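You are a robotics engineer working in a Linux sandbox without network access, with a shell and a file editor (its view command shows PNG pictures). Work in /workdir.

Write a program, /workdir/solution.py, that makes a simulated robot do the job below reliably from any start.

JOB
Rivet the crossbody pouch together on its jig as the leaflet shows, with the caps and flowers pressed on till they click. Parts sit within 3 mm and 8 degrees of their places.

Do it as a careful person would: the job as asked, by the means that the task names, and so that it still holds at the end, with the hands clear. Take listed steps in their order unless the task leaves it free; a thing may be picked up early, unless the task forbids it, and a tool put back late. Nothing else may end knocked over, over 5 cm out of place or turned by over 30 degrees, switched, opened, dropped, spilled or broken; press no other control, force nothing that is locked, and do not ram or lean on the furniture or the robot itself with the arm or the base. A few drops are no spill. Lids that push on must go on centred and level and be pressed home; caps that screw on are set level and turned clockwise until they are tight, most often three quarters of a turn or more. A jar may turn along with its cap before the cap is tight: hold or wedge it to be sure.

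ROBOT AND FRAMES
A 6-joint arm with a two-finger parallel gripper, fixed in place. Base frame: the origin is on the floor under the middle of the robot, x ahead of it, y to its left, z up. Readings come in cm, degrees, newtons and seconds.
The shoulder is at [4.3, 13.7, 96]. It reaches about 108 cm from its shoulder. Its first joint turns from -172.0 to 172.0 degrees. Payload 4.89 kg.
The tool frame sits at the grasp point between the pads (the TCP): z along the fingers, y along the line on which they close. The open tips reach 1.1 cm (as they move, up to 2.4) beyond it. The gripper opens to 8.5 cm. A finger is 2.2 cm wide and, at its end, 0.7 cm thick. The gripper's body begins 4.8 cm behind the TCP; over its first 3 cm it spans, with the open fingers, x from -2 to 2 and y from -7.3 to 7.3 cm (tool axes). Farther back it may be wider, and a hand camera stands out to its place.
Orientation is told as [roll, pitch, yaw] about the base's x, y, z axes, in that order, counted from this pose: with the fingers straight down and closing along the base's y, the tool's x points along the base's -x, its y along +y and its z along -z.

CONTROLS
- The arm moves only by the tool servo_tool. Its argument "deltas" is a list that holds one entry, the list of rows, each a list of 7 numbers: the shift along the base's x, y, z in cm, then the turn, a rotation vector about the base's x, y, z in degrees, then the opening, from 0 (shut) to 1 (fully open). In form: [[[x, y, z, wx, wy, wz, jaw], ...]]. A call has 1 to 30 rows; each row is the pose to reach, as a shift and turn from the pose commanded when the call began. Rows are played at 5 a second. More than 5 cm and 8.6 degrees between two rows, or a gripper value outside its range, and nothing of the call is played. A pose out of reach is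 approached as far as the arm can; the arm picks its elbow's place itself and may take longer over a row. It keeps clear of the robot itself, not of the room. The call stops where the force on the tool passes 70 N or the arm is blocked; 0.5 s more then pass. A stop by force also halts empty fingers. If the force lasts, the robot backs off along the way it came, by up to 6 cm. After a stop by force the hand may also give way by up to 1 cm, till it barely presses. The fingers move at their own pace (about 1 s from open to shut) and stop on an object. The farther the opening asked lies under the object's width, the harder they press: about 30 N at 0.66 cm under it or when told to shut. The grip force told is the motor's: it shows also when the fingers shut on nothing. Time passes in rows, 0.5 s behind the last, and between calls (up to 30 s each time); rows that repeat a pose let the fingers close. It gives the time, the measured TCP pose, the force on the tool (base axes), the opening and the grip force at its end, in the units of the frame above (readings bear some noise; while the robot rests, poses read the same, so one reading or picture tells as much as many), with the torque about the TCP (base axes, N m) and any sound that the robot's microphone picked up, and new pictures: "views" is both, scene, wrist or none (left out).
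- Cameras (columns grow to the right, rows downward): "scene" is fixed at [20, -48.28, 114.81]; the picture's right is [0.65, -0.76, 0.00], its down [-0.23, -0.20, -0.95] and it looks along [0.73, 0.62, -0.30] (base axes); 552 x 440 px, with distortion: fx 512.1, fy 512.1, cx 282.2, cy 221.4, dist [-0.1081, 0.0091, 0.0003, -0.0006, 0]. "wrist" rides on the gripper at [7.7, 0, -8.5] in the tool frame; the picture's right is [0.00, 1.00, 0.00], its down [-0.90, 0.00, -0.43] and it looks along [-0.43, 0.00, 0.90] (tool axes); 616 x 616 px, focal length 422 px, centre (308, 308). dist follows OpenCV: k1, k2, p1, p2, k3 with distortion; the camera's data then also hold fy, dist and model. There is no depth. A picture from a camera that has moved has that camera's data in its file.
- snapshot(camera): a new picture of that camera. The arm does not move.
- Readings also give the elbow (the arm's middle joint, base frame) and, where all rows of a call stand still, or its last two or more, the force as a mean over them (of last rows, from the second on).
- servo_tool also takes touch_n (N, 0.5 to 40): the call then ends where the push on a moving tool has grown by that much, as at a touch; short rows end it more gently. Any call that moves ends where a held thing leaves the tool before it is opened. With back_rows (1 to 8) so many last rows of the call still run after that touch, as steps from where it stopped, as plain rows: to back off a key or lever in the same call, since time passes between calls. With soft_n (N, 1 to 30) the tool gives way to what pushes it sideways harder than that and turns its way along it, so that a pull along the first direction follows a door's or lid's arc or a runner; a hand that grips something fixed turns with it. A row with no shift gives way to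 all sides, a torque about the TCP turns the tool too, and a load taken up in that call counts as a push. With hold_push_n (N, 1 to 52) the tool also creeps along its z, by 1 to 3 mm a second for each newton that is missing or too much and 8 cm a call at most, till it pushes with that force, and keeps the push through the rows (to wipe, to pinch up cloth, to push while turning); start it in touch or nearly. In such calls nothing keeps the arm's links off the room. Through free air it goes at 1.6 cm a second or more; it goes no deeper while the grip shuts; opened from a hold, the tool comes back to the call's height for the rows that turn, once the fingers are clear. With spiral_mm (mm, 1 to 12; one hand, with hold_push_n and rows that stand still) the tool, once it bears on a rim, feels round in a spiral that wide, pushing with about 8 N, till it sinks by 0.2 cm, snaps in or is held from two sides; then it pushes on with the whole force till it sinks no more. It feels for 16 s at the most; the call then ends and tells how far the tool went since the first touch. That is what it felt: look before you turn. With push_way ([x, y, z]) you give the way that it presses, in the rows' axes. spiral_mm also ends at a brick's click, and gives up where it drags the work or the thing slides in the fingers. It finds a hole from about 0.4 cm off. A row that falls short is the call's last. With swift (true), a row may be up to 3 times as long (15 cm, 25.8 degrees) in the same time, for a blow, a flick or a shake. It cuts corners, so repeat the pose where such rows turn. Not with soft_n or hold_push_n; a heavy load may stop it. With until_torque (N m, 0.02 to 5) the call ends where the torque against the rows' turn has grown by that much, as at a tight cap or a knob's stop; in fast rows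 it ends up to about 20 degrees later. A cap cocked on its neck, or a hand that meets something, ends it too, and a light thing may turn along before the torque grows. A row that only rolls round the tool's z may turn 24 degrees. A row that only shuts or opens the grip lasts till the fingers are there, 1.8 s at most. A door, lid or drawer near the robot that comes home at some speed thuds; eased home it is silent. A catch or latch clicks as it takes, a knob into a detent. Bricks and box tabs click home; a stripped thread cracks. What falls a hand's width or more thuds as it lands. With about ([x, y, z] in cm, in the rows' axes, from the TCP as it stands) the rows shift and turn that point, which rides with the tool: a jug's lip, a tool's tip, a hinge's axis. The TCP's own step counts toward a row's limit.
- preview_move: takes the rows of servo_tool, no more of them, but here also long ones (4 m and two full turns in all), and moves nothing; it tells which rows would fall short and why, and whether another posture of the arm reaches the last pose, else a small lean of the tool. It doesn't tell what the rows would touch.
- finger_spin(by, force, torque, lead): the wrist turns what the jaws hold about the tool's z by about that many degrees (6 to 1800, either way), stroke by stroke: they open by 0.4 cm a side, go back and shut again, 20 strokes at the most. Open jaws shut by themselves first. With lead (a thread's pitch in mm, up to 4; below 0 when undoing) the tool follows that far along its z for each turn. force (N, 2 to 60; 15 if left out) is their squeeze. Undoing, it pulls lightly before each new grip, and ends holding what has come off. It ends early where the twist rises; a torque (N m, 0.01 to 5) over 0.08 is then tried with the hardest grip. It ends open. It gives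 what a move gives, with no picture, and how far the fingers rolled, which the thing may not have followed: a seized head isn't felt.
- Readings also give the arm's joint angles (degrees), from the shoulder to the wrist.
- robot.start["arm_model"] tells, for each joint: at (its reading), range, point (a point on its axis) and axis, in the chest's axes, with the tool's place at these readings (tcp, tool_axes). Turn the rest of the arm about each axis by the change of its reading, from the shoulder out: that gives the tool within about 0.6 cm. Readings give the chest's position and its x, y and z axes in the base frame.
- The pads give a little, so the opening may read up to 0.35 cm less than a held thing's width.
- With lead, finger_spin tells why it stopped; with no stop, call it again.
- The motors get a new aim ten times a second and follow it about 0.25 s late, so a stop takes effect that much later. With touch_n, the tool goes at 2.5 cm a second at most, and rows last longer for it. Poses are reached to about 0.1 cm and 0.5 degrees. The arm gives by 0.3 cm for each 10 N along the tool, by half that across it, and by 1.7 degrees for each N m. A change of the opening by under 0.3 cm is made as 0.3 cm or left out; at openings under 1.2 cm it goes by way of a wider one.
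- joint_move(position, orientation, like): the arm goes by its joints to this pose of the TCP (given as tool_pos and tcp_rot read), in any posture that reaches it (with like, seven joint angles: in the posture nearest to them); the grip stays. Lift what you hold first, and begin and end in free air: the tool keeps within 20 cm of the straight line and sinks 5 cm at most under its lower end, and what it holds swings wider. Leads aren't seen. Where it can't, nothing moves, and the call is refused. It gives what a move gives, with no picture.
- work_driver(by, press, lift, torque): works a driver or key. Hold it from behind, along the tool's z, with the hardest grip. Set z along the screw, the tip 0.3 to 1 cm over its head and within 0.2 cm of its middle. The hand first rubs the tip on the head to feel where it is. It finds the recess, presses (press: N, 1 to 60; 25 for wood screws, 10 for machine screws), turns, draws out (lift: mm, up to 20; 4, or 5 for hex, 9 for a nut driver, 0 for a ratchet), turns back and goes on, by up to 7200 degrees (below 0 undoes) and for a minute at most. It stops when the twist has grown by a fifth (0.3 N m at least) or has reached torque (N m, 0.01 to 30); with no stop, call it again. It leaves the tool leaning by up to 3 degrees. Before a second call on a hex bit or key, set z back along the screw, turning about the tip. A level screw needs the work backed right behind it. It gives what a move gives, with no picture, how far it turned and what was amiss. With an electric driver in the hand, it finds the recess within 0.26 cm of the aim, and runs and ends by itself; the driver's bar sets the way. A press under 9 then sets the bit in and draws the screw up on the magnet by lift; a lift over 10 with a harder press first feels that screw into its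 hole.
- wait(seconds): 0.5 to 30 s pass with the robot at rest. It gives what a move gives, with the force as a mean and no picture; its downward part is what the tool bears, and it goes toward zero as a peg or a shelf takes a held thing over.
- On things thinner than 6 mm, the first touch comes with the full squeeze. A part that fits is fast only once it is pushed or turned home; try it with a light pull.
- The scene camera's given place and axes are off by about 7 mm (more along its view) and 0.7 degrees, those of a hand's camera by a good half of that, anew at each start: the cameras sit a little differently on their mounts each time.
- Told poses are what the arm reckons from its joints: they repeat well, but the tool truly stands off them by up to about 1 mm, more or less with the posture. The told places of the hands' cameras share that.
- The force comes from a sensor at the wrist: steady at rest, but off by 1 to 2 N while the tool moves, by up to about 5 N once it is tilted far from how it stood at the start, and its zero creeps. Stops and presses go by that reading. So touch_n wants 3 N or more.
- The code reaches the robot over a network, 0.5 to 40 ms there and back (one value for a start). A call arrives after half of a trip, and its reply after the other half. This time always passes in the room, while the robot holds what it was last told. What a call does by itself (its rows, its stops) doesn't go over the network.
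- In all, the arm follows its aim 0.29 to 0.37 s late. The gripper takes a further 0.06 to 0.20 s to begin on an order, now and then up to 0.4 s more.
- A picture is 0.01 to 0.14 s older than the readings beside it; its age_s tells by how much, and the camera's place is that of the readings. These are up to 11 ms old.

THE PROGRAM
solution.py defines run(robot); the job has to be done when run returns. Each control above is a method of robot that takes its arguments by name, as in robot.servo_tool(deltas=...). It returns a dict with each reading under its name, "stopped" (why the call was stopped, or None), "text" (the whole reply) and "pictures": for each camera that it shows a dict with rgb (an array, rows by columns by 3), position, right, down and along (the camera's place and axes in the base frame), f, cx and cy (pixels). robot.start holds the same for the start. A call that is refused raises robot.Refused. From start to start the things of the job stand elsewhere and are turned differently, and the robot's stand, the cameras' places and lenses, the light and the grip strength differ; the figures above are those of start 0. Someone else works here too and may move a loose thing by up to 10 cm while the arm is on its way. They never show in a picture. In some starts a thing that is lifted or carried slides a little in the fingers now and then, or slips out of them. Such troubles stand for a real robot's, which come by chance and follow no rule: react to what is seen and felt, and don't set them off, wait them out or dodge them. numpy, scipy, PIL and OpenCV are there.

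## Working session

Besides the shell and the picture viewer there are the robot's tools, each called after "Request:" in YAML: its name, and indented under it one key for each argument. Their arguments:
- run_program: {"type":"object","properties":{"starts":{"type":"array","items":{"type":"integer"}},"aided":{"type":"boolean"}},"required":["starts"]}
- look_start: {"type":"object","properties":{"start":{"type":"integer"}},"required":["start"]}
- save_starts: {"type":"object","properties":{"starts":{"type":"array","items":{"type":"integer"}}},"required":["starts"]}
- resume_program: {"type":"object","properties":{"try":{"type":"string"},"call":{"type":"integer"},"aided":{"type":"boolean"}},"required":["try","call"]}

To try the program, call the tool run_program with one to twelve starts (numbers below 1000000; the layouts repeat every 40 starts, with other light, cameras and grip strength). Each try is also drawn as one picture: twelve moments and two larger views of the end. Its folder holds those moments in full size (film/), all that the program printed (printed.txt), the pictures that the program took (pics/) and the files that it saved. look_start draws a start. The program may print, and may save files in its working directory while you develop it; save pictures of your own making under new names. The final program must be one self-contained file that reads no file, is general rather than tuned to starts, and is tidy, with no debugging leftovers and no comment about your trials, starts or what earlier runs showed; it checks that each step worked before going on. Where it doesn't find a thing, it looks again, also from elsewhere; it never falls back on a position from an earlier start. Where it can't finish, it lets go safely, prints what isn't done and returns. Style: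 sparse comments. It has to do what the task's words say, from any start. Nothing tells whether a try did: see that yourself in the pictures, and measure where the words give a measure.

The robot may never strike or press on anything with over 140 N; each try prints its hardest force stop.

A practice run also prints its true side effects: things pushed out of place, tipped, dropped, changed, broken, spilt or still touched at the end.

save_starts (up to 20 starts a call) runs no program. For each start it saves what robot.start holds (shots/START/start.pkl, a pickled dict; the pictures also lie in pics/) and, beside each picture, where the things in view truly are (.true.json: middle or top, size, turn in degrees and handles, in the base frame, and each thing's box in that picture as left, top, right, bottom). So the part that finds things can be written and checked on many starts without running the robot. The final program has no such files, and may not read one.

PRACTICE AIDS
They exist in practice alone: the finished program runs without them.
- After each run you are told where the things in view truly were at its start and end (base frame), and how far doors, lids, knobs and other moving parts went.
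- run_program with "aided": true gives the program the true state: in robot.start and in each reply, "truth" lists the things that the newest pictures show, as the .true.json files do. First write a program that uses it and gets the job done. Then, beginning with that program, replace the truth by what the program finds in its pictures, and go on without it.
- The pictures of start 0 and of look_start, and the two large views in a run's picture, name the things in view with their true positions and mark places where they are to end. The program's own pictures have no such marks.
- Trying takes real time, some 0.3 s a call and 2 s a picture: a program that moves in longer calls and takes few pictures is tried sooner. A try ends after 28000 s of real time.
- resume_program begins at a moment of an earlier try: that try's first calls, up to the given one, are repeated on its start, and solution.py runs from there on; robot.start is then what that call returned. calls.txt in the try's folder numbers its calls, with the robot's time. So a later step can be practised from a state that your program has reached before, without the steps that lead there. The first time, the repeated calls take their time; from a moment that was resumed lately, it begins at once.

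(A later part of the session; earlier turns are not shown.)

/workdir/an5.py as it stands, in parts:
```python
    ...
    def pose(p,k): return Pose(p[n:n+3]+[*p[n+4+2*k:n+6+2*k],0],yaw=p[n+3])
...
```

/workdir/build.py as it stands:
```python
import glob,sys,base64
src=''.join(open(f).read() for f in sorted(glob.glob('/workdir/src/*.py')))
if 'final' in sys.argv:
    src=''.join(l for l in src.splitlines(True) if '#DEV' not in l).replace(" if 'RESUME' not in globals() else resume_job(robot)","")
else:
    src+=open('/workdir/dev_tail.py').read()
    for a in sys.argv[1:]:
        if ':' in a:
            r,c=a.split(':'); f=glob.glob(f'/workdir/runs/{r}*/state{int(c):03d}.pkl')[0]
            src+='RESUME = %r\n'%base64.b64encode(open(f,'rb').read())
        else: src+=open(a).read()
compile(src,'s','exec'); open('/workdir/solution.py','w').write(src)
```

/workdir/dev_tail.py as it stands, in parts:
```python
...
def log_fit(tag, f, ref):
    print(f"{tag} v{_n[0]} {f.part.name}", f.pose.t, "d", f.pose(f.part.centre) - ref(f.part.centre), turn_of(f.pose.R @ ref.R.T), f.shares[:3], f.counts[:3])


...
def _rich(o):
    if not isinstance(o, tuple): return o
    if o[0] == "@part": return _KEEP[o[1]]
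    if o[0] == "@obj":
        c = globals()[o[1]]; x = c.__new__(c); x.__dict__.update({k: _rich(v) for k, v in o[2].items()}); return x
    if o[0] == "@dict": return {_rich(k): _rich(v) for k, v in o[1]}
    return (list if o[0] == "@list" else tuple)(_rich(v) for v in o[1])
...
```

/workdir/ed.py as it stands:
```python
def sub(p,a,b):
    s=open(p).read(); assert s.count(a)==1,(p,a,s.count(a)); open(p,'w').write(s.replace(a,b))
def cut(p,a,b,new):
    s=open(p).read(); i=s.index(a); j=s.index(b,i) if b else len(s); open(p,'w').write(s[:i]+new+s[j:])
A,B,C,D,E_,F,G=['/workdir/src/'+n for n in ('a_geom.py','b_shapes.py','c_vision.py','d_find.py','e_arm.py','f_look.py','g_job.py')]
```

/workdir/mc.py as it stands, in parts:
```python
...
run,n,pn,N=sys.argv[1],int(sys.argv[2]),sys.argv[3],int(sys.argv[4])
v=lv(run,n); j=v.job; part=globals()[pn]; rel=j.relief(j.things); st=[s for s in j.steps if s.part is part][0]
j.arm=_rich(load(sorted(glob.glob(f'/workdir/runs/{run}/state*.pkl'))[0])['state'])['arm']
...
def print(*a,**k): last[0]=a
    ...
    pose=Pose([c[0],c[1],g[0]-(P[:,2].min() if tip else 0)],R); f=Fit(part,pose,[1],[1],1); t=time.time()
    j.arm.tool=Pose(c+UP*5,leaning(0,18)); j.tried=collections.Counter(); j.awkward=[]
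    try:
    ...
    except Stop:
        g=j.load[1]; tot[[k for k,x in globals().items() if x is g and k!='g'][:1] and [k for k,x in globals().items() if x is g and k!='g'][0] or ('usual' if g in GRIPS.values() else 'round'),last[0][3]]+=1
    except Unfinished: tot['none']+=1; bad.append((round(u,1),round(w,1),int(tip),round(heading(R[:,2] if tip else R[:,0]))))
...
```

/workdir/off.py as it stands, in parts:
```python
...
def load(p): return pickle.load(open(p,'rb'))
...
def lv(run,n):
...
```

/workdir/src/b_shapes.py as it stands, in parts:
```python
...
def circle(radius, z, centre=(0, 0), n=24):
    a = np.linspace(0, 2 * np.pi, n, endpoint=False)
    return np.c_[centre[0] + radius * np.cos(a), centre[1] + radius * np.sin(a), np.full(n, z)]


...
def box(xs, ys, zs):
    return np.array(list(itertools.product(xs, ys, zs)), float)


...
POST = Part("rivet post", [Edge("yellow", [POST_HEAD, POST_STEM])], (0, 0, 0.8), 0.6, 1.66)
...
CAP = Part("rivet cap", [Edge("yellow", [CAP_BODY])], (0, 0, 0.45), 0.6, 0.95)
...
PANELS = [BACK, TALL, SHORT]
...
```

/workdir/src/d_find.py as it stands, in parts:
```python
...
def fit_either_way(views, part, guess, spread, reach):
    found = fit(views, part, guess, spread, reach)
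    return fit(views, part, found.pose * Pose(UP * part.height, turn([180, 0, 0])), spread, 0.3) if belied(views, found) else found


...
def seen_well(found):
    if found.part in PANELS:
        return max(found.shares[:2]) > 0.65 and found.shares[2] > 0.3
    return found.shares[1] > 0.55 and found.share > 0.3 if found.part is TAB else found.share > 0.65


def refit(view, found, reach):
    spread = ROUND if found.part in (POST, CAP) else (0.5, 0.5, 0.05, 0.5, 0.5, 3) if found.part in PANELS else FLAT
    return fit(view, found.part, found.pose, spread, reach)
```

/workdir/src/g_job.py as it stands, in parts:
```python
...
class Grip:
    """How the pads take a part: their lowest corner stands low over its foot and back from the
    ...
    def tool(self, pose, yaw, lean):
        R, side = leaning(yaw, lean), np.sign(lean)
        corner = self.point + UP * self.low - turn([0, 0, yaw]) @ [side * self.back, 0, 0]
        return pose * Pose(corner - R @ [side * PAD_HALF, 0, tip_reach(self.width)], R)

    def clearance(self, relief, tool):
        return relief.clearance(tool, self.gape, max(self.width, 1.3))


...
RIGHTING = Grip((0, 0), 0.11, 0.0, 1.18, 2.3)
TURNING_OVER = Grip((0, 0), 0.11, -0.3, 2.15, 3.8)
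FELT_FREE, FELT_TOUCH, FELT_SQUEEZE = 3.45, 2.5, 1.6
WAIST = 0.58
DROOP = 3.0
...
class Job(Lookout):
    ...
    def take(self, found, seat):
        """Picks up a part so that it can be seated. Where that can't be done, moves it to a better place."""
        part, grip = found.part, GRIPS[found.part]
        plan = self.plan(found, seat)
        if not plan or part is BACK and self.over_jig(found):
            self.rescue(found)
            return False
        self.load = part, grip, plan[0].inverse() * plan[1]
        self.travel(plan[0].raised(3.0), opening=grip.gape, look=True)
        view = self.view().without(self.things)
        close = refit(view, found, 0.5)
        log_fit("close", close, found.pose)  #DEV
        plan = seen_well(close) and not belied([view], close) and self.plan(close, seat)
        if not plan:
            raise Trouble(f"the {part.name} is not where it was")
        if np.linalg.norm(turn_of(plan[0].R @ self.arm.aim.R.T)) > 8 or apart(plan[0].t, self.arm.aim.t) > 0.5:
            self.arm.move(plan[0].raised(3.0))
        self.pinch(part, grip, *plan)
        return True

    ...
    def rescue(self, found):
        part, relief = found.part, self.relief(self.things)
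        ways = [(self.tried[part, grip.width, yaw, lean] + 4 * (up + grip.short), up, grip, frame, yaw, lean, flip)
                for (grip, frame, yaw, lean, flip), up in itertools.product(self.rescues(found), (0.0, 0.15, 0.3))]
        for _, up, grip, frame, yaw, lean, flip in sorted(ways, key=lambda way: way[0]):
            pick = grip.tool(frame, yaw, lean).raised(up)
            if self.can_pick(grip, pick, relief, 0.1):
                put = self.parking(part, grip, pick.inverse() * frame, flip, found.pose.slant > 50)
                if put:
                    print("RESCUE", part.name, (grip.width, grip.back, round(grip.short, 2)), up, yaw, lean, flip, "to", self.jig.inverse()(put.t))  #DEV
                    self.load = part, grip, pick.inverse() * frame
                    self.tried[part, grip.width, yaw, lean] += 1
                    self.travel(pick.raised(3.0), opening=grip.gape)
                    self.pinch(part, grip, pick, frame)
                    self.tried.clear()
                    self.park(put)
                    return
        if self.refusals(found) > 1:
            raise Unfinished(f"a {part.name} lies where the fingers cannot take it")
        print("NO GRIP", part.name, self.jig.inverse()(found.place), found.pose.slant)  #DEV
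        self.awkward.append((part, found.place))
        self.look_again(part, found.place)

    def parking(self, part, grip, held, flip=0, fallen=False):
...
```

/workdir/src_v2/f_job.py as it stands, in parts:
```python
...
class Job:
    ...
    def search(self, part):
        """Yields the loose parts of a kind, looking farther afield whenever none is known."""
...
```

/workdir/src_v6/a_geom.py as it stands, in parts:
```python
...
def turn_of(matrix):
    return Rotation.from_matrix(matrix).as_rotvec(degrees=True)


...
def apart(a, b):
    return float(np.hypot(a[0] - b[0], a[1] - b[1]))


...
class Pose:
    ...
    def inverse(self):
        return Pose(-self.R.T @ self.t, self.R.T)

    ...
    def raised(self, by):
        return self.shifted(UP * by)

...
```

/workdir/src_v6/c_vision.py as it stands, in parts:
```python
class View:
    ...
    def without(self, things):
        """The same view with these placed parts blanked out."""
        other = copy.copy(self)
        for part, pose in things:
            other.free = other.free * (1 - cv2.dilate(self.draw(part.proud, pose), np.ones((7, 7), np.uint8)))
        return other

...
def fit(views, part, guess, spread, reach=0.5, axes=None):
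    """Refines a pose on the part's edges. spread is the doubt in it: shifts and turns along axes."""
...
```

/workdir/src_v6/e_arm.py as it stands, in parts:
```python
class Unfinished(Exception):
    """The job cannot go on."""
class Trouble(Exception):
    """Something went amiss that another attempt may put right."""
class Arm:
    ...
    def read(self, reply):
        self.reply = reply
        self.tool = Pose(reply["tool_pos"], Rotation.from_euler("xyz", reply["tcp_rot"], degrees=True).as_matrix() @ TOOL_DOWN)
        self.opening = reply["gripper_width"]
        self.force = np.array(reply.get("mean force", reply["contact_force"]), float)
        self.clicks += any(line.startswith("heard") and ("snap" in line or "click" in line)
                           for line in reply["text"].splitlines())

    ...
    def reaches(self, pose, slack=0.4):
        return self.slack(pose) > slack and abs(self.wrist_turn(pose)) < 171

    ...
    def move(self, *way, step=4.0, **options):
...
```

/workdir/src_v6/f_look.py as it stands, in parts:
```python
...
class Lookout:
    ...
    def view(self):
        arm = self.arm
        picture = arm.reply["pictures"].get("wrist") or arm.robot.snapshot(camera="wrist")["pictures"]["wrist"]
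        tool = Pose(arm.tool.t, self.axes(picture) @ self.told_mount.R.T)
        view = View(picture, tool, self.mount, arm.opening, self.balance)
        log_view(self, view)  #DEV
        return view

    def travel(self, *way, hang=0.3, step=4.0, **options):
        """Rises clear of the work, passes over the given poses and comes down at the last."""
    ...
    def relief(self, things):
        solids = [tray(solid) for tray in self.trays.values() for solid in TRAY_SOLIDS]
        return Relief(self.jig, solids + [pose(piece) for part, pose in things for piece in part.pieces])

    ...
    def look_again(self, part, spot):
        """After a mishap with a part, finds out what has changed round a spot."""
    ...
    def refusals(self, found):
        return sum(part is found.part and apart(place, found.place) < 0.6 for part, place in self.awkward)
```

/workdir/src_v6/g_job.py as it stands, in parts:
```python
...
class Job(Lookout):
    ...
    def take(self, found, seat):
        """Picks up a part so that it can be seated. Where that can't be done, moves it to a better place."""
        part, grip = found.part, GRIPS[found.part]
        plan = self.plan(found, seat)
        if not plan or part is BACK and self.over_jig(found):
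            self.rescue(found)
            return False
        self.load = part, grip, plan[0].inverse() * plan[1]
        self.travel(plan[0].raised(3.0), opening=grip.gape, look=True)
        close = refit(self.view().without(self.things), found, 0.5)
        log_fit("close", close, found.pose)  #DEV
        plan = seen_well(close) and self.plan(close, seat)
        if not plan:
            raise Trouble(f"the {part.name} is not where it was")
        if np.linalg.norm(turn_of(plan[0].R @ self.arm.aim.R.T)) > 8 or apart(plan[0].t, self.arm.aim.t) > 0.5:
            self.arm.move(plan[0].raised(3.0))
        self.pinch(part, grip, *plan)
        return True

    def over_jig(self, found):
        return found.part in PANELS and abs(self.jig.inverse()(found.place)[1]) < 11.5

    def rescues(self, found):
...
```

```bash
cd /workdir && cat > t2.py <<'E'
exec(open('off.py').read())
import re
G={}
for d in sorted(glob.glob('runs/03[2567]_*')):
    s=_rich(load(sorted(glob.glob(d+'/state*.pkl'))[-1])['state'])
    t=s['trays'].get(-1)
    if t:
        q=s['jig'].inverse()*t; G[int(d.split('start')[1])%40]=(round(-q([0,15,0])[1]-9.9,1),round(q.yaw))
print(sorted((float(a),b,k) for k,(a,b) in G.items()))
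# where did small parts land after natural and injected drops
for d in sorted(glob.glob('runs/0[23]*')):
    if not glob.glob(d+'/log.txt'): continue
    L=open(d+'/log.txt').read().split('\n')
    for i,l in enumerate(L):
        if 'left the fingers' in l and l.startswith('TROUBLE') and not L[i-1].startswith('FALL'):
            e=[x for x in L[i:i+12] if x.startswith('EXAMINED')][:1]
            m=e and re.search(r"\('([a-z ]+)', array\(\[(.*?)\]\), (\d+)",e[0])
            print(d[5:],l.split(' the part')[0][8:],m and (m[1][-6:],' '.join(m[2].split()),m[3]),end=' | ')
E
python t2.py
```

```text
[(2.1, -3, 9), (2.1, -2, 3), (2.6, -3, 2), (2.7, -2, 10), (3.0, 3, 23), (3.1, 2, 15), (3.2, -2, 14), (3.2, 1, 13), (3.3, -2, 11), (3.4, -1, 21), (3.5, -2, 22), (3.6, 1, 20), (3.7, 3, 6), (3.8, 0, 18), (4.0, 0, 1), (4.0, 0, 8), (4.0, 0, 17), (4.0, 1, 12), (4.1, 0, 0), (4.1, 0, 5), (4.2, 2, 4), (4.3, 1, 7), (4.3, 4, 19), (4.4, -1, 16)]
022_start5 post 5 ('t post', '-0.02, 3.39, -0.01', '0') | 022_start6 post 2 ('t post', '9.54, -5.67, -0.03', '0') | 023_start0 post 4 ('t post', '8.02, -4.92, -0.01', '0') | 024_start44 tall pocket ('pocket', '-3.36, 17.24, -0.47', '5') | 024_start50 yellow flower ('flower', '10.62, -22.71, -0.92', '0') | 024_start50 yellow flower ('flower', '5.31, -2.9 , 0.88', '8') | 024_start51 post 3 ('t post', '-3.29, -13.17, -0.08', '0') | 024_start53 post 1 ('t post', '0.22, -10.79, -0.78', '105') | 024_start54 post 5 ('t post', '-1.12, -24.65, -0.87', '0') | 024_start54 pink flower ('flower', '3.12, 1.09, 1.08', '22') | 024_start56 yellow flower None | 026_start54 cap 5 ('et cap', '2.39, -6.35, 0.01', '0') | 026_start61 post 4 ('t post', '-4.67, -20.46, -0.88', '0') | 032_start81 post 2 ('t post', '-0.72, -12.43, -0.88', '69') | 032_start81 post 2 ('t post',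 '0.44, -12.48, -0.78', '106') | 032_start82 post 4 ('t post', '-3.32, -14.85, -0.88', '0') | 032_start83 post 5 ('t post', '-2.44, -23.22, -0.91', '0') | 032_start89 post 2 ('t post', '-1.08, -19.2 , -0.87', '0') | 032_start91 pink flower ('flower', '8.76, -7.57, 0.05', '0') | 033_start82 short pocket ('pocket', '3.38, -33.23, -0.78', '4') | 034_start82 left tab ('ap tab', '5.93, 5.08, 1.29', '48') | 035_start94 cap 2 ('et cap', '7.86, -7.08, -0.02', '0') | 036_start123 post 3 ('t post', '-4.14, -13.19, -0.25', '106') | 036_start125 post 4 ('t post', '-0.73, -11.7 , -0.74', '106') | 037_start130 post 2 ('t post', '-1.9 , -18.46, -0.89', '0') | 
```

```bash
cd /workdir && python - <<'E'
from ed import *
sub(G,'''TURNING_OVER = Grip((0, 0), 0.11, -0.3, 2.15, 3.8)
''','''TURNING_OVER = Grip((0, 0), 0.11, -0.3, 2.15, 3.8)
SWEEPING = Grip((0, 0), 0.0, 0.0, 0.0, 0.0)
''')
sub(G,'''        if self.refusals(found) > 1:
            raise Unfinished(f"a {part.name} lies where the fingers cannot take it")
        print("NO GRIP", part.name, self.jig.inverse()(found.place), found.pose.slant)  #DEV
        self.awkward.append((part, found.place))
        self.look_again(part, found.place)
''','''        if self.refusals(found) > 3:
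            raise Unfinished(f"a {part.name} lies where the fingers cannot take it")
        print("NOGRIP", part.name, self.jig.inverse()(found.place), found.pose.slant)  #DEV
        self.awkward.append((part, found.place))
        if part not in PANELS and found.examined:
            self.sweep(found, relief)
        self.look_again(part, found.place)

    def sweep(self, found, relief):
        """Pushes a hemmed-in part toward open ground with a corner of the shut pads."""
        points = found.pose(found.part.solid)
        foot, ways = np.r_[found.place[:2], points[:, 2].min()], []
        for way, side, lean, aside in itertools.product(range(0, 360, 45), (90, -90), (12, -30, -45), (0, 0.3, -0.3)):
            frame = Pose(foot, yaw=self.jig.yaw + way)
            behind = frame.inverse()(points)[:, 0].min() - 1.7
            path = [SWEEPING.tool(frame * Pose((x, aside, 0)), side, lean) for x in np.linspace(behind, 3, 8)]
            height = 0.1 - min(relief.clearance(tool, 0.0) for tool in path)
            u, blocked = self.jig.inverse()(frame([4.5, 0, 0]))[0], relief(frame(box(np.arange(1, 5.5, 0.5), (0,), (0,)))).max() > foot[2] + 0.4
            if height < 0.75 and u > -9 and not blocked and all(self.arm.reaches(tool.raised(3), 0.1) for tool in path):
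                walls = np.mean(relief(frame(circle(2.0, 0, (4.5, 0)))) > foot[2] + 0.4)
                ways.append((walls + height + abs(aside) / 2 + 0.1 * abs(u + 5), [tool.raised(height) for tool in path]))
        if ways:
            path = min(ways, key=lambda way: way[0])[1]
            print("SWEEP", self.jig.inverse()(path[0].t), self.jig.inverse()(path[-1].t), len(ways))  #DEV
            self.travel(path[0].raised(2.0), opening=0.0)
            if self.arm.move(path[0], step=0.4, touch_n=5):
                self.arm.move(path[-1], step=0.4, touch_n=6)
            print("  swept", self.jig.inverse()(self.arm.tool.t), self.arm.force)  #DEV
            self.arm.move(self.arm.aim.raised(2.5), step=0.8)
''')
s=open('mc.py').read()
s=s.replace("j.awkward=[]","j.awkward=[]; f.examined=True; j.load=None").replace("        g=j.load[1];","        if not j.load: tot['sweep']+=1; continue\n        g=j.load[1];")
open('mc.py','w').write(s)
E
(python mc.py 037_start123 61 POST 80 gap & python mc.py 037_start123 61 CAP 80 gap &  wait)
```

```text
POST {'direct': 41, ('round', 0.0): 15, 'none': 11, ('usual', 0.3): 3, 'sweep': 2, ('RIGHTING', 0.0): 3, ('BY_STEM', 0.0): 2, ('round', 0.3): 1, ('usual', 0.15): 1, ('round', 0.15): 1} 3.0 [(11.7, -10.6, 106, -111), (15.4, -10.9, 106, 8), (13.0, -11.9, 106, 154), (14.0, -10.6, 106, -121), (14.7, -10.8, 0, 24), (14.2, -10.7, 0, 159), (2.5, -10.8, 0, 137), (-7.1, -13.5, 106, 177), (0.7, -11.2, 0, 1), (-2.7, -11.0, 0, 160), (15.3, -10.4, 106, -82)]
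CAP {'direct': 9, 'none': 14, 'sweep': 9, ('round', 0.0): 24, ('RIGHTING', 0.0): 14, ('round', 0.3): 6, ('round', 0.15): 4} 3.4 [(1.8, -11.3, 0, -89), (2.9, -11.1, 90, 82), (10.5, -11.4, 180, 167), (-3.5, -10.6, 90, -123), (11.1, -10.6, 180, 124), (13.0, -11.9, 138, 154), (14.0, -10.6, 138, -121), (14.7, -10.8, 0, 24), (-3.7, -10.9, 180, -109), (2.5, -10.8, 0, 137), (-4.2, -10.2, 0, 113), (10.9, -11.5, 180, -146), (0.8, -11.2, 138, 130), (15.3, -10.4, 138, -82)]
```

```bash
cd /workdir && cat > t2.py <<'E'
exec(open('off.py').read())
v=lv('037_start123',61); j=v.job; rel=j.relief(j.things)
print([ (u,[round(float(x),1) for x in rel(j.jig(box((u,),np.arange(-9.7,-12.5,-0.2),(0,))))-j.jig.t[2]]) for u in (0,8)])
foot=j.jig([2.5,-10.8,-1.38]); frame=Pose(foot,yaw=j.jig.yaw+180)
for side,lean in itertools.product((90,-90),(12,-30,-45)):
    print(side,lean,[round(0.1-min(rel.clearance(SWEEPING.tool(frame*Pose((x,a,0)),side,lean),0.0) for x in np.linspace(-2.3,3,8)),2) for a in (-0.6,-0.3,0,0.15,0.3,0.6)])
E
python t2.py
```

```text
[(0, [-0.0, -0.0, -1.4, -1.4, -1.4, -1.4, -1.4, -1.4, -1.4, -1.4, -1.4, -0.1, -0.1, -0.1, -0.1]), (8, [-0.0, -0.0, -1.4, -1.4, -1.4, -1.4, -1.4, -1.4, -1.4, -1.4, -1.4, -1.4, -0.1, -0.1, -0.1])]
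90 12 [1.7, 1.76, 1.76, 1.76, 1.3, 1.29]
90 -30 [1.35, 1.76, 1.76, 1.76, 1.62, 1.48]
90 -45 [1.42, 1.76, 1.76, 1.76, 1.57, 1.37]
-90 12 [1.42, 1.76, 1.76, 1.76, 1.7, 1.65]
-90 -30 [1.62, 1.76, 1.76, 1.76, 1.35, 1.13]
-90 -45 [1.57, 1.76, 1.76, 1.76, 1.42, 1.09]
```

```bash
cd /workdir && sed -i 's/j=v.job; part=/j=v.job; j.loose=[f for f in j.loose if not -13<j.jig.inverse()(f.place)[1]<0]; part=/' mc.py && (python mc.py 037_start123 61 POST 80 gap & python mc.py 037_start123 61 CAP 80 gap &  wait)
```

```text
POST {'direct': 42, ('round', 0.0): 14, 'none': 8, ('usual', 0.3): 4, 'sweep': 3, ('RIGHTING', 0.0): 3, ('BY_STEM', 0.0): 2, ('round', 0.3): 1, ('usual', 0.15): 2, ('round', 0.15): 1} 1.5 [(11.7, -10.6, 106, -111), (15.4, -10.9, 106, 8), (13.0, -11.9, 106, 154), (14.0, -10.6, 106, -121), (14.7, -10.8, 0, 24), (14.2, -10.7, 0, 159), (-7.1, -13.5, 106, 177), (15.3, -10.4, 106, -82)]
CAP {'direct': 9, ('usual', 0.3): 1, 'sweep': 16, ('round', 0.0): 24, ('RIGHTING', 0.0): 14, 'none': 6, ('round', 0.3): 6, ('round', 0.15): 4} 3.0 [(10.5, -11.4, 180, 167), (11.1, -10.6, 180, 124), (13.0, -11.9, 138, 154), (14.0, -10.6, 138, -121), (14.7, -10.8, 0, 24), (10.9, -11.5, 180, -146)]
```

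```bash
cd /workdir && cat > x7.py <<'E'

# practice only: let posts and caps fall into the gap beside the jig, to test the recovery
_seen, _rng, _carry = set(), [], Job.carry
def _c(self, step, height):
    if not _rng: _rng.append(np.random.default_rng(int(abs(self.jig.t.sum()) * 1e6) % 2 ** 31))
    new = step.name not in _seen; _seen.add(step.name)
    if new and step.part in (POST, CAP) and _rng[0].random() < 0.45 and -1 in self.trays:
        part, grip, held = self.load
        u = _rng[0].uniform(-1, 8); v = (self.jig.inverse()(self.trays[-1]([u - 1, 15, 0]))[1] - 9.9) / 2 + _rng[0].uniform(-0.5, 0.5)
        self.travel(Pose(self.jig([u, v, _rng[0].uniform(0.5, 2.5)]), step.seat.R) * held.inverse(), step=2.5)
        w = self.arm.held_width; self.arm.grip(w + 0.8); self.arm.move(self.arm.aim.raised(1)); self.arm.grip(0.0)
        print("FALL", step.name, u, v)
        raise Trouble("the part left the fingers")
    return _carry(self, step, height)
Job.carry = _c
E
python build.py x7.py; cat ev.py
```

```text
import sys,glob,re
# one line per injected fall: what it took to recover
for pat in sys.argv[1:]:
  for f in sorted(glob.glob(f'runs/{pat}*/log.txt')):
    out=[];L=open(f).read().splitlines()
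    for l in L:
        if l.startswith('FALL'): out.append('| '+' '.join(l.split()[1:3]).replace('[','')+':')
        elif l.startswith('TROUBLE') and not (out and out[-1].endswith(':')): out.append('T('+re.sub(r' v(\d+).*',r' \1',l)[-22:]+')')
        elif l.startswith('TROUBLE'): out.append('v'+re.search(r' v(\d+)',l)[1])
        elif l.startswith('RESCUE'): out.append('R')
        elif l.startswith('BAD'): out.append('BAD'+l.split()[1])
        elif l.startswith(('NO ','Not done')): out.append(l[:8]+l[-40:])
    print(f.split('/')[1][4:],sum('heard: snap' in l for l in L),' '.join(out))
```

Request:
run_program:
  starts: [163,169,162,170,183,175]

```text
start 163: the program ran to its end; ended at 647 s after 206 calls; force stops 0; side effects: none; picture: runs/038_start163/film.png
truly, at the start (base frame, cm): rivet post middle [78.7, 6.6, 76.3], turned -92.0 degrees; rivet post middle [78.6, 2.4, 76.3], turned -92.0 degrees; rivet post middle [78.4, -1.8, 76.3], turned -92.0 degrees; rivet post middle [82.9, 6.4, 76.3], turned -92.0 degrees; rivet post middle [82.8, 2.3, 76.3], turned -92.0 degrees; rivet post middle [82.6, -1.9, 76.3], turned -92.0 degrees; back panel middle [86.7, 55.4, 76.2], turned -91.0 degrees; tall pocket middle [86.0, 41.4, 76.2], turned -91.0 degrees; short pocket middle [89.7, -13.1, 76.2], turned -92.0 degrees; strap tab middle [79.2, -8.8, 76.0], turned -92.0 degrees; strap tab middle [79.0, -15.8, 76.0], turned -92.0 degrees; rivet cap middle [87.1, 6.3, 76.0], turned -92.0 degrees; rivet cap middle [87.0, 2.1, 76.0], turned -92.0 degrees; rivet cap middle [86.8, -2.1, 76.0], turned -92.0 degrees; rivet cap middle [91.3, 6.1, 76.0], turned -92.0 degrees; rivet cap middle [91.2, 1.9, 76.0], turned -92.0 degrees
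truly, at the end (base frame, cm): rivet post middle [94.8, 25.9, 77.0], turned 45.0 degrees; rivet post middle [94.8, 17.1, 77.0], turned -92.0 degrees; rivet post middle [78.4, -1.8, 76.3], turned -92.0 degrees; rivet post middle [98.8, 25.9, 77.0], turned 46.0 degrees; rivet post middle [98.8, 17.1, 77.0], turned -92.0 degrees; rivet post middle [89.1, 10.1, 75.8], turned -105.0 degrees; back panel middle [86.7, 55.4, 76.2], turned -91.0 degrees; tall pocket middle [86.0, 41.4, 76.2], turned -91.0 degrees; short pocket middle [89.7, -13.1, 76.2], turned -92.0 degrees; strap tab middle [79.2, -8.8, 76.0], turned -92.0 degrees; strap tab middle [79.0, -15.8, 76.0], turned -92.0 degrees; rivet cap middle [87.1, 6.3, 76.0], turned -92.0 degrees; rivet cap middle [87.0, 2.1, 76.0], turned -92.0 degrees; rivet cap middle [86.8, -2.1, 76.0], turned -92.0 degrees; rivet cap middle [91.3, 6.1, 76.0], turned -92.0 degrees; rivet cap middle [91.2, 1.9, 76.0], turned -92.0 degrees
Not done: post 5, post 6, back panel, tall pocket, short pocket, left tab, right tab, cap 1, cap 2, cap 3, cap 4, cap 5, cap 6, yellow flower, pink flower (the post 5 would not go into its place).

start 169: the program ran to its end; ended at 803 s after 256 calls; force stops 0; side effects: none; picture: runs/038_start169/film.png
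truly, at the start (base frame, cm): rivet post middle [75.3, 11.6, 76.3], turned -93.0 degrees; rivet post middle [75.1, 7.4, 76.3], turned -93.0 degrees; rivet post middle [74.9, 3.2, 76.3], turned -93.0 degrees; rivet post middle [79.5, 11.4, 76.3], turned -93.0 degrees; rivet post middle [79.3, 7.2, 76.3], turned -93.0 degrees; rivet post middle [79.1, 3.0, 76.3], turned -93.0 degrees; back panel middle [82.0, 65.1, 76.2], turned -88.0 degrees; tall pocket middle [82.1, 51.1, 76.2], turned -88.0 degrees; short pocket middle [86.2, -8.2, 76.2], turned -93.0 degrees; strap tab middle [75.7, -3.9, 76.0], turned -93.0 degrees; strap tab middle [75.4, -10.8, 76.0], turned -93.0 degrees; rivet cap middle [83.7, 11.2, 76.0], turned -93.0 degrees; rivet cap middle [83.5, 7.0, 76.0], turned -93.0 degrees; rivet cap middle [83.3, 2.8, 76.0], turned -93.0 degrees; rivet cap middle [87.9, 11.0, 76.0], turned -93.0 degrees; rivet cap middle [87.7, 6.8, 76.0], turned -93.0 degrees
truly, at the end (base frame, cm): rivet post middle [89.8, 30.9, 77.0], turned -93.0 degrees; rivet post middle [89.8, 22.1, 77.0], turned -93.0 degrees; rivet post middle [74.9, 3.2, 76.3], turned -93.0 degrees; rivet post middle [93.8, 30.9, 77.0], turned -103.0 degrees; rivet post middle [93.8, 22.1, 77.0], turned -92.0 degrees; rivet post middle [85.1, 15.8, 75.8], turned -105.0 degrees; back panel middle [82.0, 65.1, 76.2], turned -88.0 degrees; tall pocket middle [82.1, 51.1, 76.2], turned -88.0 degrees; short pocket middle [86.2, -8.2, 76.2], turned -93.0 degrees; strap tab middle [75.7, -3.9, 76.0], turned -93.0 degrees; strap tab middle [75.4, -10.8, 76.0], turned -93.0 degrees; rivet cap middle [83.7, 11.2, 76.0], turned -93.0 degrees; rivet cap middle [83.5, 7.0, 76.0], turned -93.0 degrees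; rivet cap middle [83.3, 2.8, 76.0], turned -93.0 degrees; rivet cap middle [87.9, 11.0, 76.0], turned -93.0 degrees; rivet cap middle [87.7, 6.8, 76.0], turned -93.0 degrees
Not done: post 5, post 6, back panel, tall pocket, short pocket, left tab, right tab, cap 1, cap 2, cap 3, cap 4, cap 5, cap 6, yellow flower, pink flower (the post 5 would not go into its place).

start 162: the program ran to its end; ended at 617 s after 199 calls; force stops 0; side effects: none; picture: runs/038_start162/film.png
truly, at the start (base frame, cm): rivet post middle [70.4, -3.7, 76.3], turned -93.0 degrees; rivet post middle [70.1, -7.9, 76.3], turned -93.0 degrees; rivet post middle [69.9, -12.1, 76.3], turned -93.0 degrees; rivet post middle [74.5, -4.0, 76.3], turned -93.0 degrees; rivet post middle [74.3, -8.2, 76.3], turned -93.0 degrees; rivet post middle [74.1, -12.4, 76.3], turned -93.0 degrees; back panel middle [78.0, 46.7, 76.2], turned -89.0 degrees; tall pocket middle [77.9, 32.7, 76.2], turned -89.0 degrees; short pocket middle [81.0, -23.7, 76.2], turned -93.0 degrees; strap tab middle [70.5, -19.2, 76.0], turned -93.0 degrees; strap tab middle [70.1, -26.2, 76.0], turned -93.0 degrees; rivet cap middle [78.7, -4.2, 76.0], turned -93.0 degrees; rivet cap middle [78.5, -8.4, 76.0], turned -93.0 degrees; rivet cap middle [78.3, -12.6, 76.0], turned -93.0 degrees; rivet cap middle [82.9, -4.5, 76.0], turned -93.0 degrees; rivet cap middle [82.7, -8.6, 76.0], turned -93.0 degrees
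truly, at the end (base frame, cm): rivet post middle [81.3, 0.5, 75.8], turned -106.0 degrees; rivet post middle [70.0, -8.1, 76.3], turned -93.0 degrees; rivet post middle [69.8, -12.3, 76.3], turned -93.0 degrees; rivet post middle [88.8, 15.9, 77.0], turned -93.0 degrees; rivet post middle [88.8, 7.1, 77.0], turned 176.0 degrees; rivet post middle [74.0, -12.6, 76.3], turned -93.0 degrees; back panel middle [78.0, 46.7, 76.2], turned -89.0 degrees; tall pocket middle [77.9, 32.7, 76.2], turned -89.0 degrees; short pocket middle [80.9, -23.9, 76.2], turned -93.0 degrees; strap tab middle [70.5, -19.4, 76.0], turned -93.0 degrees; strap tab middle [70.1, -26.4, 76.0], turned -93.0 degrees; rivet cap middle [78.6, -4.4, 76.0], turned -93.0 degrees; rivet cap middle [78.4, -8.6, 76.0], turned -93.0 degrees; rivet cap middle [78.2, -12.8, 76.0], turned -93.0 degrees; rivet cap middle [82.8, -4.6, 76.0], turned -93.0 degrees; rivet cap middle [82.6, -8.8, 76.0], turned -93.0 degrees
Not done: post 3, post 4, post 5, post 6, back panel, tall pocket, short pocket, left tab, right tab, cap 1, cap 2, cap 3, cap 4, cap 5, cap 6, yellow flower, pink flower (the post 3 would not go into its place).

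start 170: the program ran to its end; ended at 738 s after 296 calls; force stops 0; side effects: none; picture: runs/038_start170/film.png
truly, at the start (base frame, cm): rivet post middle [79.9, -9.0, 76.3], turned -92.0 degrees; rivet post middle [79.7, -13.2, 76.3], turned -92.0 degrees; rivet post middle [79.6, -17.4, 76.3], turned -92.0 degrees; rivet post middle [84.1, -9.1, 76.3], turned -92.0 degrees; rivet post middle [83.9, -13.3, 76.3], turned -92.0 degrees; rivet post middle [83.8, -17.5, 76.3], turned -92.0 degrees; back panel middle [87.9, 44.7, 76.2], turned -91.0 degrees; tall pocket middle [87.2, 30.7, 76.2], turned -91.0 degrees; short pocket middle [90.9, -28.7, 76.2], turned -92.0 degrees; strap tab middle [80.4, -24.4, 76.0], turned -92.0 degrees; strap tab middle [80.2, -31.4, 76.0], turned -92.0 degrees; rivet cap middle [88.3, -9.3, 76.0], turned -92.0 degrees; rivet cap middle [88.1, -13.5, 76.0], turned -92.0 degrees; rivet cap middle [88.0, -17.7, 76.0], turned -92.0 degrees; rivet cap middle [92.5, -9.4, 76.0], turned -92.0 degrees; rivet cap middle [92.3, -13.6, 76.0], turned -92.0 degrees
truly, at the end (base frame, cm): back panel middle [94.0, 6.5, 77.1], turned -90.0 degrees; tall pocket middle [92.1, 6.5, 77.3], turned -90.0 degrees; short pocket middle [90.1, 6.5, 77.6], turned -90.0 degrees; strap tab middle [98.8, 13.0, 77.5], turned 90.0 degrees; strap tab middle [98.8, -0.1, 77.5], turned -91.0 degrees; rivet cap middle [98.8, 2.1, 77.7], turned -158.0 degrees; rivet cap middle [94.8, 2.1, 77.7], turned -92.0 degrees; rivet cap middle [93.2, -5.1, 75.5], turned -94.0 degrees; rivet cap middle [92.2, -17.8, 76.0], turned -92.0 degrees; felt flower middle [96.1, -10.3, 76.1], turned -92.0 degrees; felt flower middle [95.9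, -16.3, 76.1], turned -92.0 degrees; rivet jig middle [94.0, 6.5, 76.1], turned -90.0 degrees; rivet tray middle [87.3, -21.0, 75.6], turned -92.0 degrees; crossbody pouch leaflet middle [118.5, 6.5, 88.3], turned -90.0 degrees; pressing board middle [113.5, -29.5, 75.6], turned -90.0 degrees; dotted cotton piece middle [116.1, -31.5, 76.3], its own corners [[107.9, -22.2, 76.2], [107.7, -39.6, 76.6], [123.2, -40.3, 76.3], [123.5, -22.9, 76.2]], 100% lying open
Not done: cap 5, cap 6, yellow flower, pink flower (the cap 5 would not go into its place).

start 183: the program ran to its end; ended at 1054 s after 386 calls; force stops 0; side effects: none; picture: runs/038_start183/film.png
truly, at the start (base frame, cm): rivet post middle [78.6, 4.9, 76.3], turned -87.0 degrees; rivet post middle [78.9, 0.7, 76.3], turned -87.0 degrees; rivet post middle [79.1, -3.5, 76.3], turned -87.0 degrees; rivet post middle [82.8, 5.1, 76.3], turned -87.0 degrees; rivet post middle [83.1, 0.9, 76.3], turned -87.0 degrees; rivet post middle [83.3, -3.2, 76.3], turned -87.0 degrees; back panel middle [85.6, 55.9, 76.2], turned -90.0 degrees; tall pocket middle [85.3, 41.9, 76.2], turned -90.0 degrees; short pocket middle [91.5, -13.7, 76.2], turned -87.0 degrees; strap tab middle [80.6, -10.4, 76.0], turned -87.0 degrees; strap tab middle [81.0, -17.4, 76.0], turned -87.0 degrees; rivet cap middle [87.0, 5.4, 76.0], turned -87.0 degrees; rivet cap middle [87.3, 1.2, 76.0], turned -87.0 degrees; rivet cap middle [87.5, -3.0, 76.0], turned -87.0 degrees; rivet cap middle [91.2, 5.6, 76.0], turned -87.0 degrees; rivet cap middle [91.5, 1.4, 76.0], turned -87.0 degrees
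truly, at the end (base frame, cm): rivet post middle [94.8, 17.1, 77.0], turned -86.0 degrees; rivet post middle [85.3, 17.1, 77.0], turned -167.0 degrees; back panel middle [94.1, 21.5, 77.1], turned -90.0 degrees; tall pocket middle [92.1, 21.6, 77.3], turned -90.0 degrees; short pocket middle [90.2, 21.6, 77.6], turned -90.0 degrees; strap tab middle [98.8, 28.1, 77.5], turned 90.0 degrees; strap tab middle [98.8, 14.9, 77.5], turned -92.0 degrees; rivet cap middle [98.8, 17.1, 77.7], turned -95.0 degrees; rivet cap middle [89.2, 10.3, 75.5], turned -86.0 degrees; rivet cap middle [87.5, -3.0, 76.0], turned -87.0 degrees; rivet cap middle [94.8, 25.9, 77.7], turned -78.0 degrees; rivet cap middle [91.7, -2.8, 76.0], turned -87.0 degrees; felt flower middle [95.0, 5.1, 76.1], turned -87.0 degrees; felt flower middle [95.3, -0.9, 76.1], turned -87.0 degrees; rivet jig middle [94.0, 21.5, 76.1], turned -90.0 degrees; rivet tray middle [87.1, -6.4, 75.6], turned -87.0 degrees
Not done: cap 4, cap 5, cap 6, yellow flower, pink flower (the cap 4 would not go into its place).

start 175: the program ran to its end; ended at 591 s after 220 calls; force stops 0; side effects: none; picture: runs/038_start175/film.png
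truly, at the start (base frame, cm): rivet post middle [77.9, 0.1, 76.3], turned -88.0 degrees; rivet post middle [78.0, -4.1, 76.3], turned -88.0 degrees; rivet post middle [78.1, -8.3, 76.3], turned -88.0 degrees; rivet post middle [82.1, 0.2, 76.3], turned -88.0 degrees; rivet post middle [82.2, -4.0, 76.3], turned -88.0 degrees; rivet post middle [82.3, -8.2, 76.3], turned -88.0 degrees; back panel middle [87.8, 53.4, 76.2], turned -92.0 degrees; tall pocket middle [86.8, 39.4, 76.2], turned -92.0 degrees; short pocket middle [90.1, -18.9, 76.2], turned -88.0 degrees; strap tab middle [79.4, -15.3, 76.0], turned -88.0 degrees; strap tab middle [79.6, -22.3, 76.0], turned -88.0 degrees; rivet cap middle [86.3, 0.3, 76.0], turned -88.0 degrees; rivet cap middle [86.4, -3.9, 76.0], turned -88.0 degrees; rivet cap middle [86.5, -8.1, 76.0], turned -88.0 degrees; rivet cap middle [90.5, 0.4, 76.0], turned -88.0 degrees; rivet cap middle [90.6, -3.8, 76.0], turned -88.0 degrees
truly, at the end (base frame, cm): rivet post middle [94.8, 12.1, 77.0], turned -88.0 degrees; rivet post middle [85.3, 12.1, 77.0], turned -88.0 degrees; back panel middle [94.1, 16.4, 77.1], turned -90.0 degrees; tall pocket middle [92.1, 16.5, 77.3], turned -90.0 degrees; short pocket middle [90.1, 16.5, 77.6], turned -90.0 degrees; strap tab middle [98.8, 9.8, 77.5], turned -91.0 degrees; rivet cap middle [86.3, 0.3, 76.0], turned -88.0 degrees; rivet cap middle [86.4, -3.9, 76.0], turned -88.0 degrees; rivet cap middle [86.5, -8.1, 76.0], turned -88.0 degrees; rivet cap middle [90.0, 5.1, 75.5], turned 157.0 degrees; rivet cap middle [90.6, -3.8, 76.0], turned -88.0 degrees; rivet cap middle [90.7, -8.0, 76.0], turned -88.0 degrees; felt flower middle [94.2, -0.3, 76.1], turned -88.0 degrees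; felt flower middle [94.4, -6.3, 76.1], turned -88.0 degrees; rivet jig middle [94.0, 16.5, 76.1], turned -90.0 degrees; rivet tray middle [86.0, -11.5, 75.6], turned -88.0 degrees
Not done: cap 1, cap 2, cap 3, cap 4, cap 5, cap 6, yellow flower, pink flower (the cap 1 would not go into its place).
```

```bash
cd /workdir && for s in 163 162 170 183 175; do echo "== $s"; L=$(grep -n "^FALL" runs/038_start$s/log.txt | tail -1 | cut -d: -f1); sed -n "$L,\$p" runs/038_start$s/log.txt | grep -E "^(FALL|TROUBLE|RESCUE|EXAM|grip|NOGRIP|SWEEP|  swept|close)" | sed 's/rivet //g; s/array//; s/  */ /g' | cut -c1-120 | head -14; done
```

```text
== 163
FALL post 5 3.7136503104014222 -11.427801874476625
TROUBLE post 5 the part left the fingers v47 [ 3.51 -11.4 5.05] 0.0
EXAMINED v52 post [ 3.71 -11.39 -0.58] [('post', ([ 3.73, -11.38, -1.42]), 0, 0, 2.33)]
close v54 post [89.07 10.13 74.99] d [-0. 0.03 0. ] [-0. 0. 0.] [0.43] [97]
TROUBLE post 5 the post is not where it was v54 [ 3.69 -10.12 4.55] 2.01
EXAMINED v59 post [ 3.7 -11.37 -0.58] [('post', ([ 3.73, -11.37, -1.43]), 0, 0, 2.33)]
close v61 post [89.08 10. 74.98] d [ 0. -0.11 0. ] [-0. 0. -0.] [0.42] [97]
TROUBLE post 5 the post is not where it was v61 [ 3.77 -10.02 4.51] 2.05
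EXAMINED v66 post [ 3.72 -11.39 -0.58] [('post', ([ 3.73, -11.39, -1.43]), 0, 0, 2.38)]
close v68 post [89.08 10.03 74.97] d [ 0.01 -0.07 0. ] [-0. 0. -0.] [0.42] [98]
TROUBLE post 5 the post is not where it was v68 [ 3.74 -10.03 4.5 ] 2.08
EXAMINED v73 post [ 3.75 -11.36 -0.58] [('post', ([ 3.72, -11.37, -1.4 ]), 0, 0, 2.4)]
close v75 post [89.07 10.15 75.01] d [0. 0.04 0. ] [-0. 0. 0.] [0.43] [97]
TROUBLE post 5 the post is not where it was v75 [ 3.71 -10.11 4.53] 2.08
== 162
FALL post 3 5.9745234610831 -11.032956742344751
TROUBLE post 3 the part left the fingers v47 [ 5.82 -11.05 4.7 ] 0.0
EXAMINED v52 post [ 6.04 -11.13 -0.58] [('post', ([ 6.03, -11.05, -1.39]), 0, 0, 2.43)]
close v54 post [81.31 0.48 75.01] d [0.02 0.03 0. ] [ 0. 0. -0.] [0.54] [92]
TROUBLE post 3 the post is not where it was v54 [ 6.02 -10.77 4.72] 2.08
EXAMINED v59 post [ 6.07 -11.09 -0.58] [('post', ([ 6.03, -11.03, -1.41]), 0, 0, 2.48)]
close v61 post [81.3 0.48 75. ] d [ 0. 0.02 -0. ] [ 0. -0. -0.] [0.57] [91]
TROUBLE post 3 the post is not where it was v61 [ 6.05 -10.83 4.65] 2.08
EXAMINED v66 post [ 6.07 -11.09 -0.58] [('post', ([ 6.03, -11.04, -1.4 ]), 0, 0, 2.44)]
close v68 post [81.3 0.46 75.01] d [0.01 0.01 0. ] [ 0. -0. -0.] [0.58] [91]
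TROUBLE post 3 the post is not where it was v68 [ 6.06 -10.82 4.69] 2.05
EXAMINED v73 post [ 6.03 -11.11 -0.58] [('post', ([ 6.03, -11.02, -1.38]), 0, 0, 2.48)]
close v75 post [81.3 0.47 75.02] d [0.01 0. 0. ] [ 0. -0. -0.] [0.58] [92]
TROUBLE post 3 the post is not where it was v75 [ 6.02 -10.86 4.69] 2.05
== 170
FALL cap 5 7.907054525129254 -11.583026497041164
TROUBLE cap 5 the part left the fingers v73 [ 7.78 -11.56 5.48] 0.0
EXAMINED v78 post [ 7.89 -11.63 -0.93] [('cap', ([ 7.88, -11.54, -1.41]), 0, 0, 2.52)]
close v79 cap [93.14 -5.06 75. ] d [ 0.01 0.01 -0. ] [-0. 0. -0.] [0.45] [83]
TROUBLE cap 5 the cap is not where it was v79 [ 7.87 -10.37 4.25] 2.29
EXAMINED v84 post [ 7.87 -11.65 -0.93] [('cap', ([ 7.88, -11.54, -1.41]), 0, 0, 2.44)]
close v85 cap [93.17 -5.1 74.99] d [ 0.04 -0.03 0. ] [-0. -0. -0.] [0.46] [83]
TROUBLE cap 5 the cap is not where it was v85 [ 7.89 -10.36 4.3 ] 2.29
EXAMINED v90 post [ 7.91 -11.66 -0.93] [('cap', ([ 7.91, -11.54, -1.44]), 0, 0, 2.53)]
close v91 cap [93.18 -5.14 74.97] d [ 0.02 -0.07 -0. ] [-0. -0. -0.] [0.42] [83]
TROUBLE cap 5 the cap is not where it was v91 [ 7.95 -10.31 4.21] 2.35
EXAMINED v96 post [ 7.9 -11.65 -0.93] [('cap', ([ 7.89, -11.54, -1.42]), 0, 0, 2.54)]
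close v97 cap [93.15 -5.1 74.98] d [ 0. -0.03 0. ] [-0. -0. -0.] [0.45] [83]
TROUBLE cap 5 the cap is not where it was v97 [ 7.83 -10.41 4.21] 2.23
== 183
FALL cap 4 3.958723456640855 -11.600350526578369
TROUBLE cap 4 the part left the fingers v123 [ 3.82 -11.62 5.65] 0.0
EXAMINED v128 post [ 4.01 -11.19 -0.93] [('cap', ([ 3.93, -11.17, -1.44]), 0, 0, 2.58)]
close v129 cap [89.23 10.32 74.93] d [ 0.01 -0.02 0. ] [ 0. -0. 0.] [0.57] [81]
TROUBLE cap 4 the cap is not where it was v129 [ 3.95 -12.23 4.24] 2.29
EXAMINED v134 post [ 3.97 -11.22 -0.93] [('cap', ([ 3.94, -11.18, -1.43]), 0, 0, 2.56)]
close v135 cap [89.22 10.33 74.93] d [-0.01 -0.01 -0. ] [ 0. -0. -0.] [0.57] [81]
TROUBLE cap 4 the cap is not where it was v135 [ 3.94 -12.22 4.25] 2.23
EXAMINED v140 post [ 3.99 -11.19 -0.93] [('cap', ([ 3.94, -11.18, -1.44]), 0, 0, 2.55)]
close v141 cap [89.23 10.27 74.93] d [ 0.01 -0.05 -0. ] [ 0. -0. -0.] [0.57] [81]
TROUBLE cap 4 the cap is not where it was v141 [ 3.98 -12.26 4.25] 2.29
EXAMINED v146 post [ 3.97 -11.2 -0.93] [('cap', ([ 3.92, -11.17, -1.42]), 0, 0, 2.6)]
close v147 cap [89.23 10.31 74.95] d [ 0.03 -0.03 0. ] [-0. 0. -0.] [0.58] [81]
TROUBLE cap 4 the cap is not where it was v147 [ 3.96 -12.23 4.3 ] 2.29
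== 175
FALL cap 1 4.88098549746073 -11.22300827279587
TROUBLE cap 1 the part left the fingers v48 [ 4.63 -11.24 4.8 ] 0.0
EXAMINED v53 post [ 4.95 -11.45 -0.93] [('cap', ([ 4.82, -11.37, -1.43]), 0, 0, 2.62)]
close v55 cap [90.03 5.18 74.91] d [ 0. 0.02 -0. ] [ 0. -0. 0.] [0.5] [76]
TROUBLE cap 1 the cap is not where it was v55 [ 4.85 -12.33 4.29] 2.33
EXAMINED v60 post [ 4.94 -11.46 -0.93] [('cap', ([ 4.84, -11.37, -1.45]), 0, 0, 2.62)]
close v62 cap [90.02 5.21 74.89] d [-0.02 0.05 -0. ] [ 0. 0. -0.] [0.51] [76]
TROUBLE cap 1 the cap is not where it was v62 [ 4.79 -12.35 4.26] 2.25
EXAMINED v67 post [ 4.96 -11.46 -0.93] [('cap', ([ 4.82, -11.37, -1.44]), 0, 0, 2.65)]
close v69 cap [90.05 5.16 74.9 ] d [ 0.03 0. -0. ] [-0. -0. 0.] [0.51] [76]
TROUBLE cap 1 the cap is not where it was v69 [ 4.82 -12.3 4.28] 2.25
EXAMINED v74 post [ 4.91 -11.48 -0.93] [('cap', ([ 4.83, -11.37, -1.44]), 0, 0, 2.63)]
close v76 cap [90.03 5.19 74.9 ] d [0. 0.03 0. ] [ 0. -0. 0.] [0.5] [76]
TROUBLE cap 1 the cap is not where it was v76 [ 4.84 -12.31 4.32] 2.33
```

```bash
cd /workdir && python - <<'E'
from ed import *
cut(G,"        view = self.view().without(self.things)\n        close = refit","        if np.linalg.norm(turn_of(plan[0].R @ self.arm.aim.R.T)) > 8",'''        close = refit(self.view().without(self.things), found, 0.5)
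        log_fit("close", close, found.pose)  #DEV
        if not seen_well(close):
            partly_hidden = found.examined and close.share > 0.25 and apart(close.place, found.place) < 0.25
            if not partly_hidden:
                self.barred.append(plan[0])
                raise Trouble(f"the {part.name} is not where it was")
            close = found
        plan = self.plan(close, seat)
        if not plan:
            self.rescue(close)
            return False
''')
sub(D,"    return fit(view, found.part, found.pose, spread, reach)","    return fit_either_way([view], found.part, found.pose, spread, reach)")
E
python build.py x7.py
```

```text
(no output)
```

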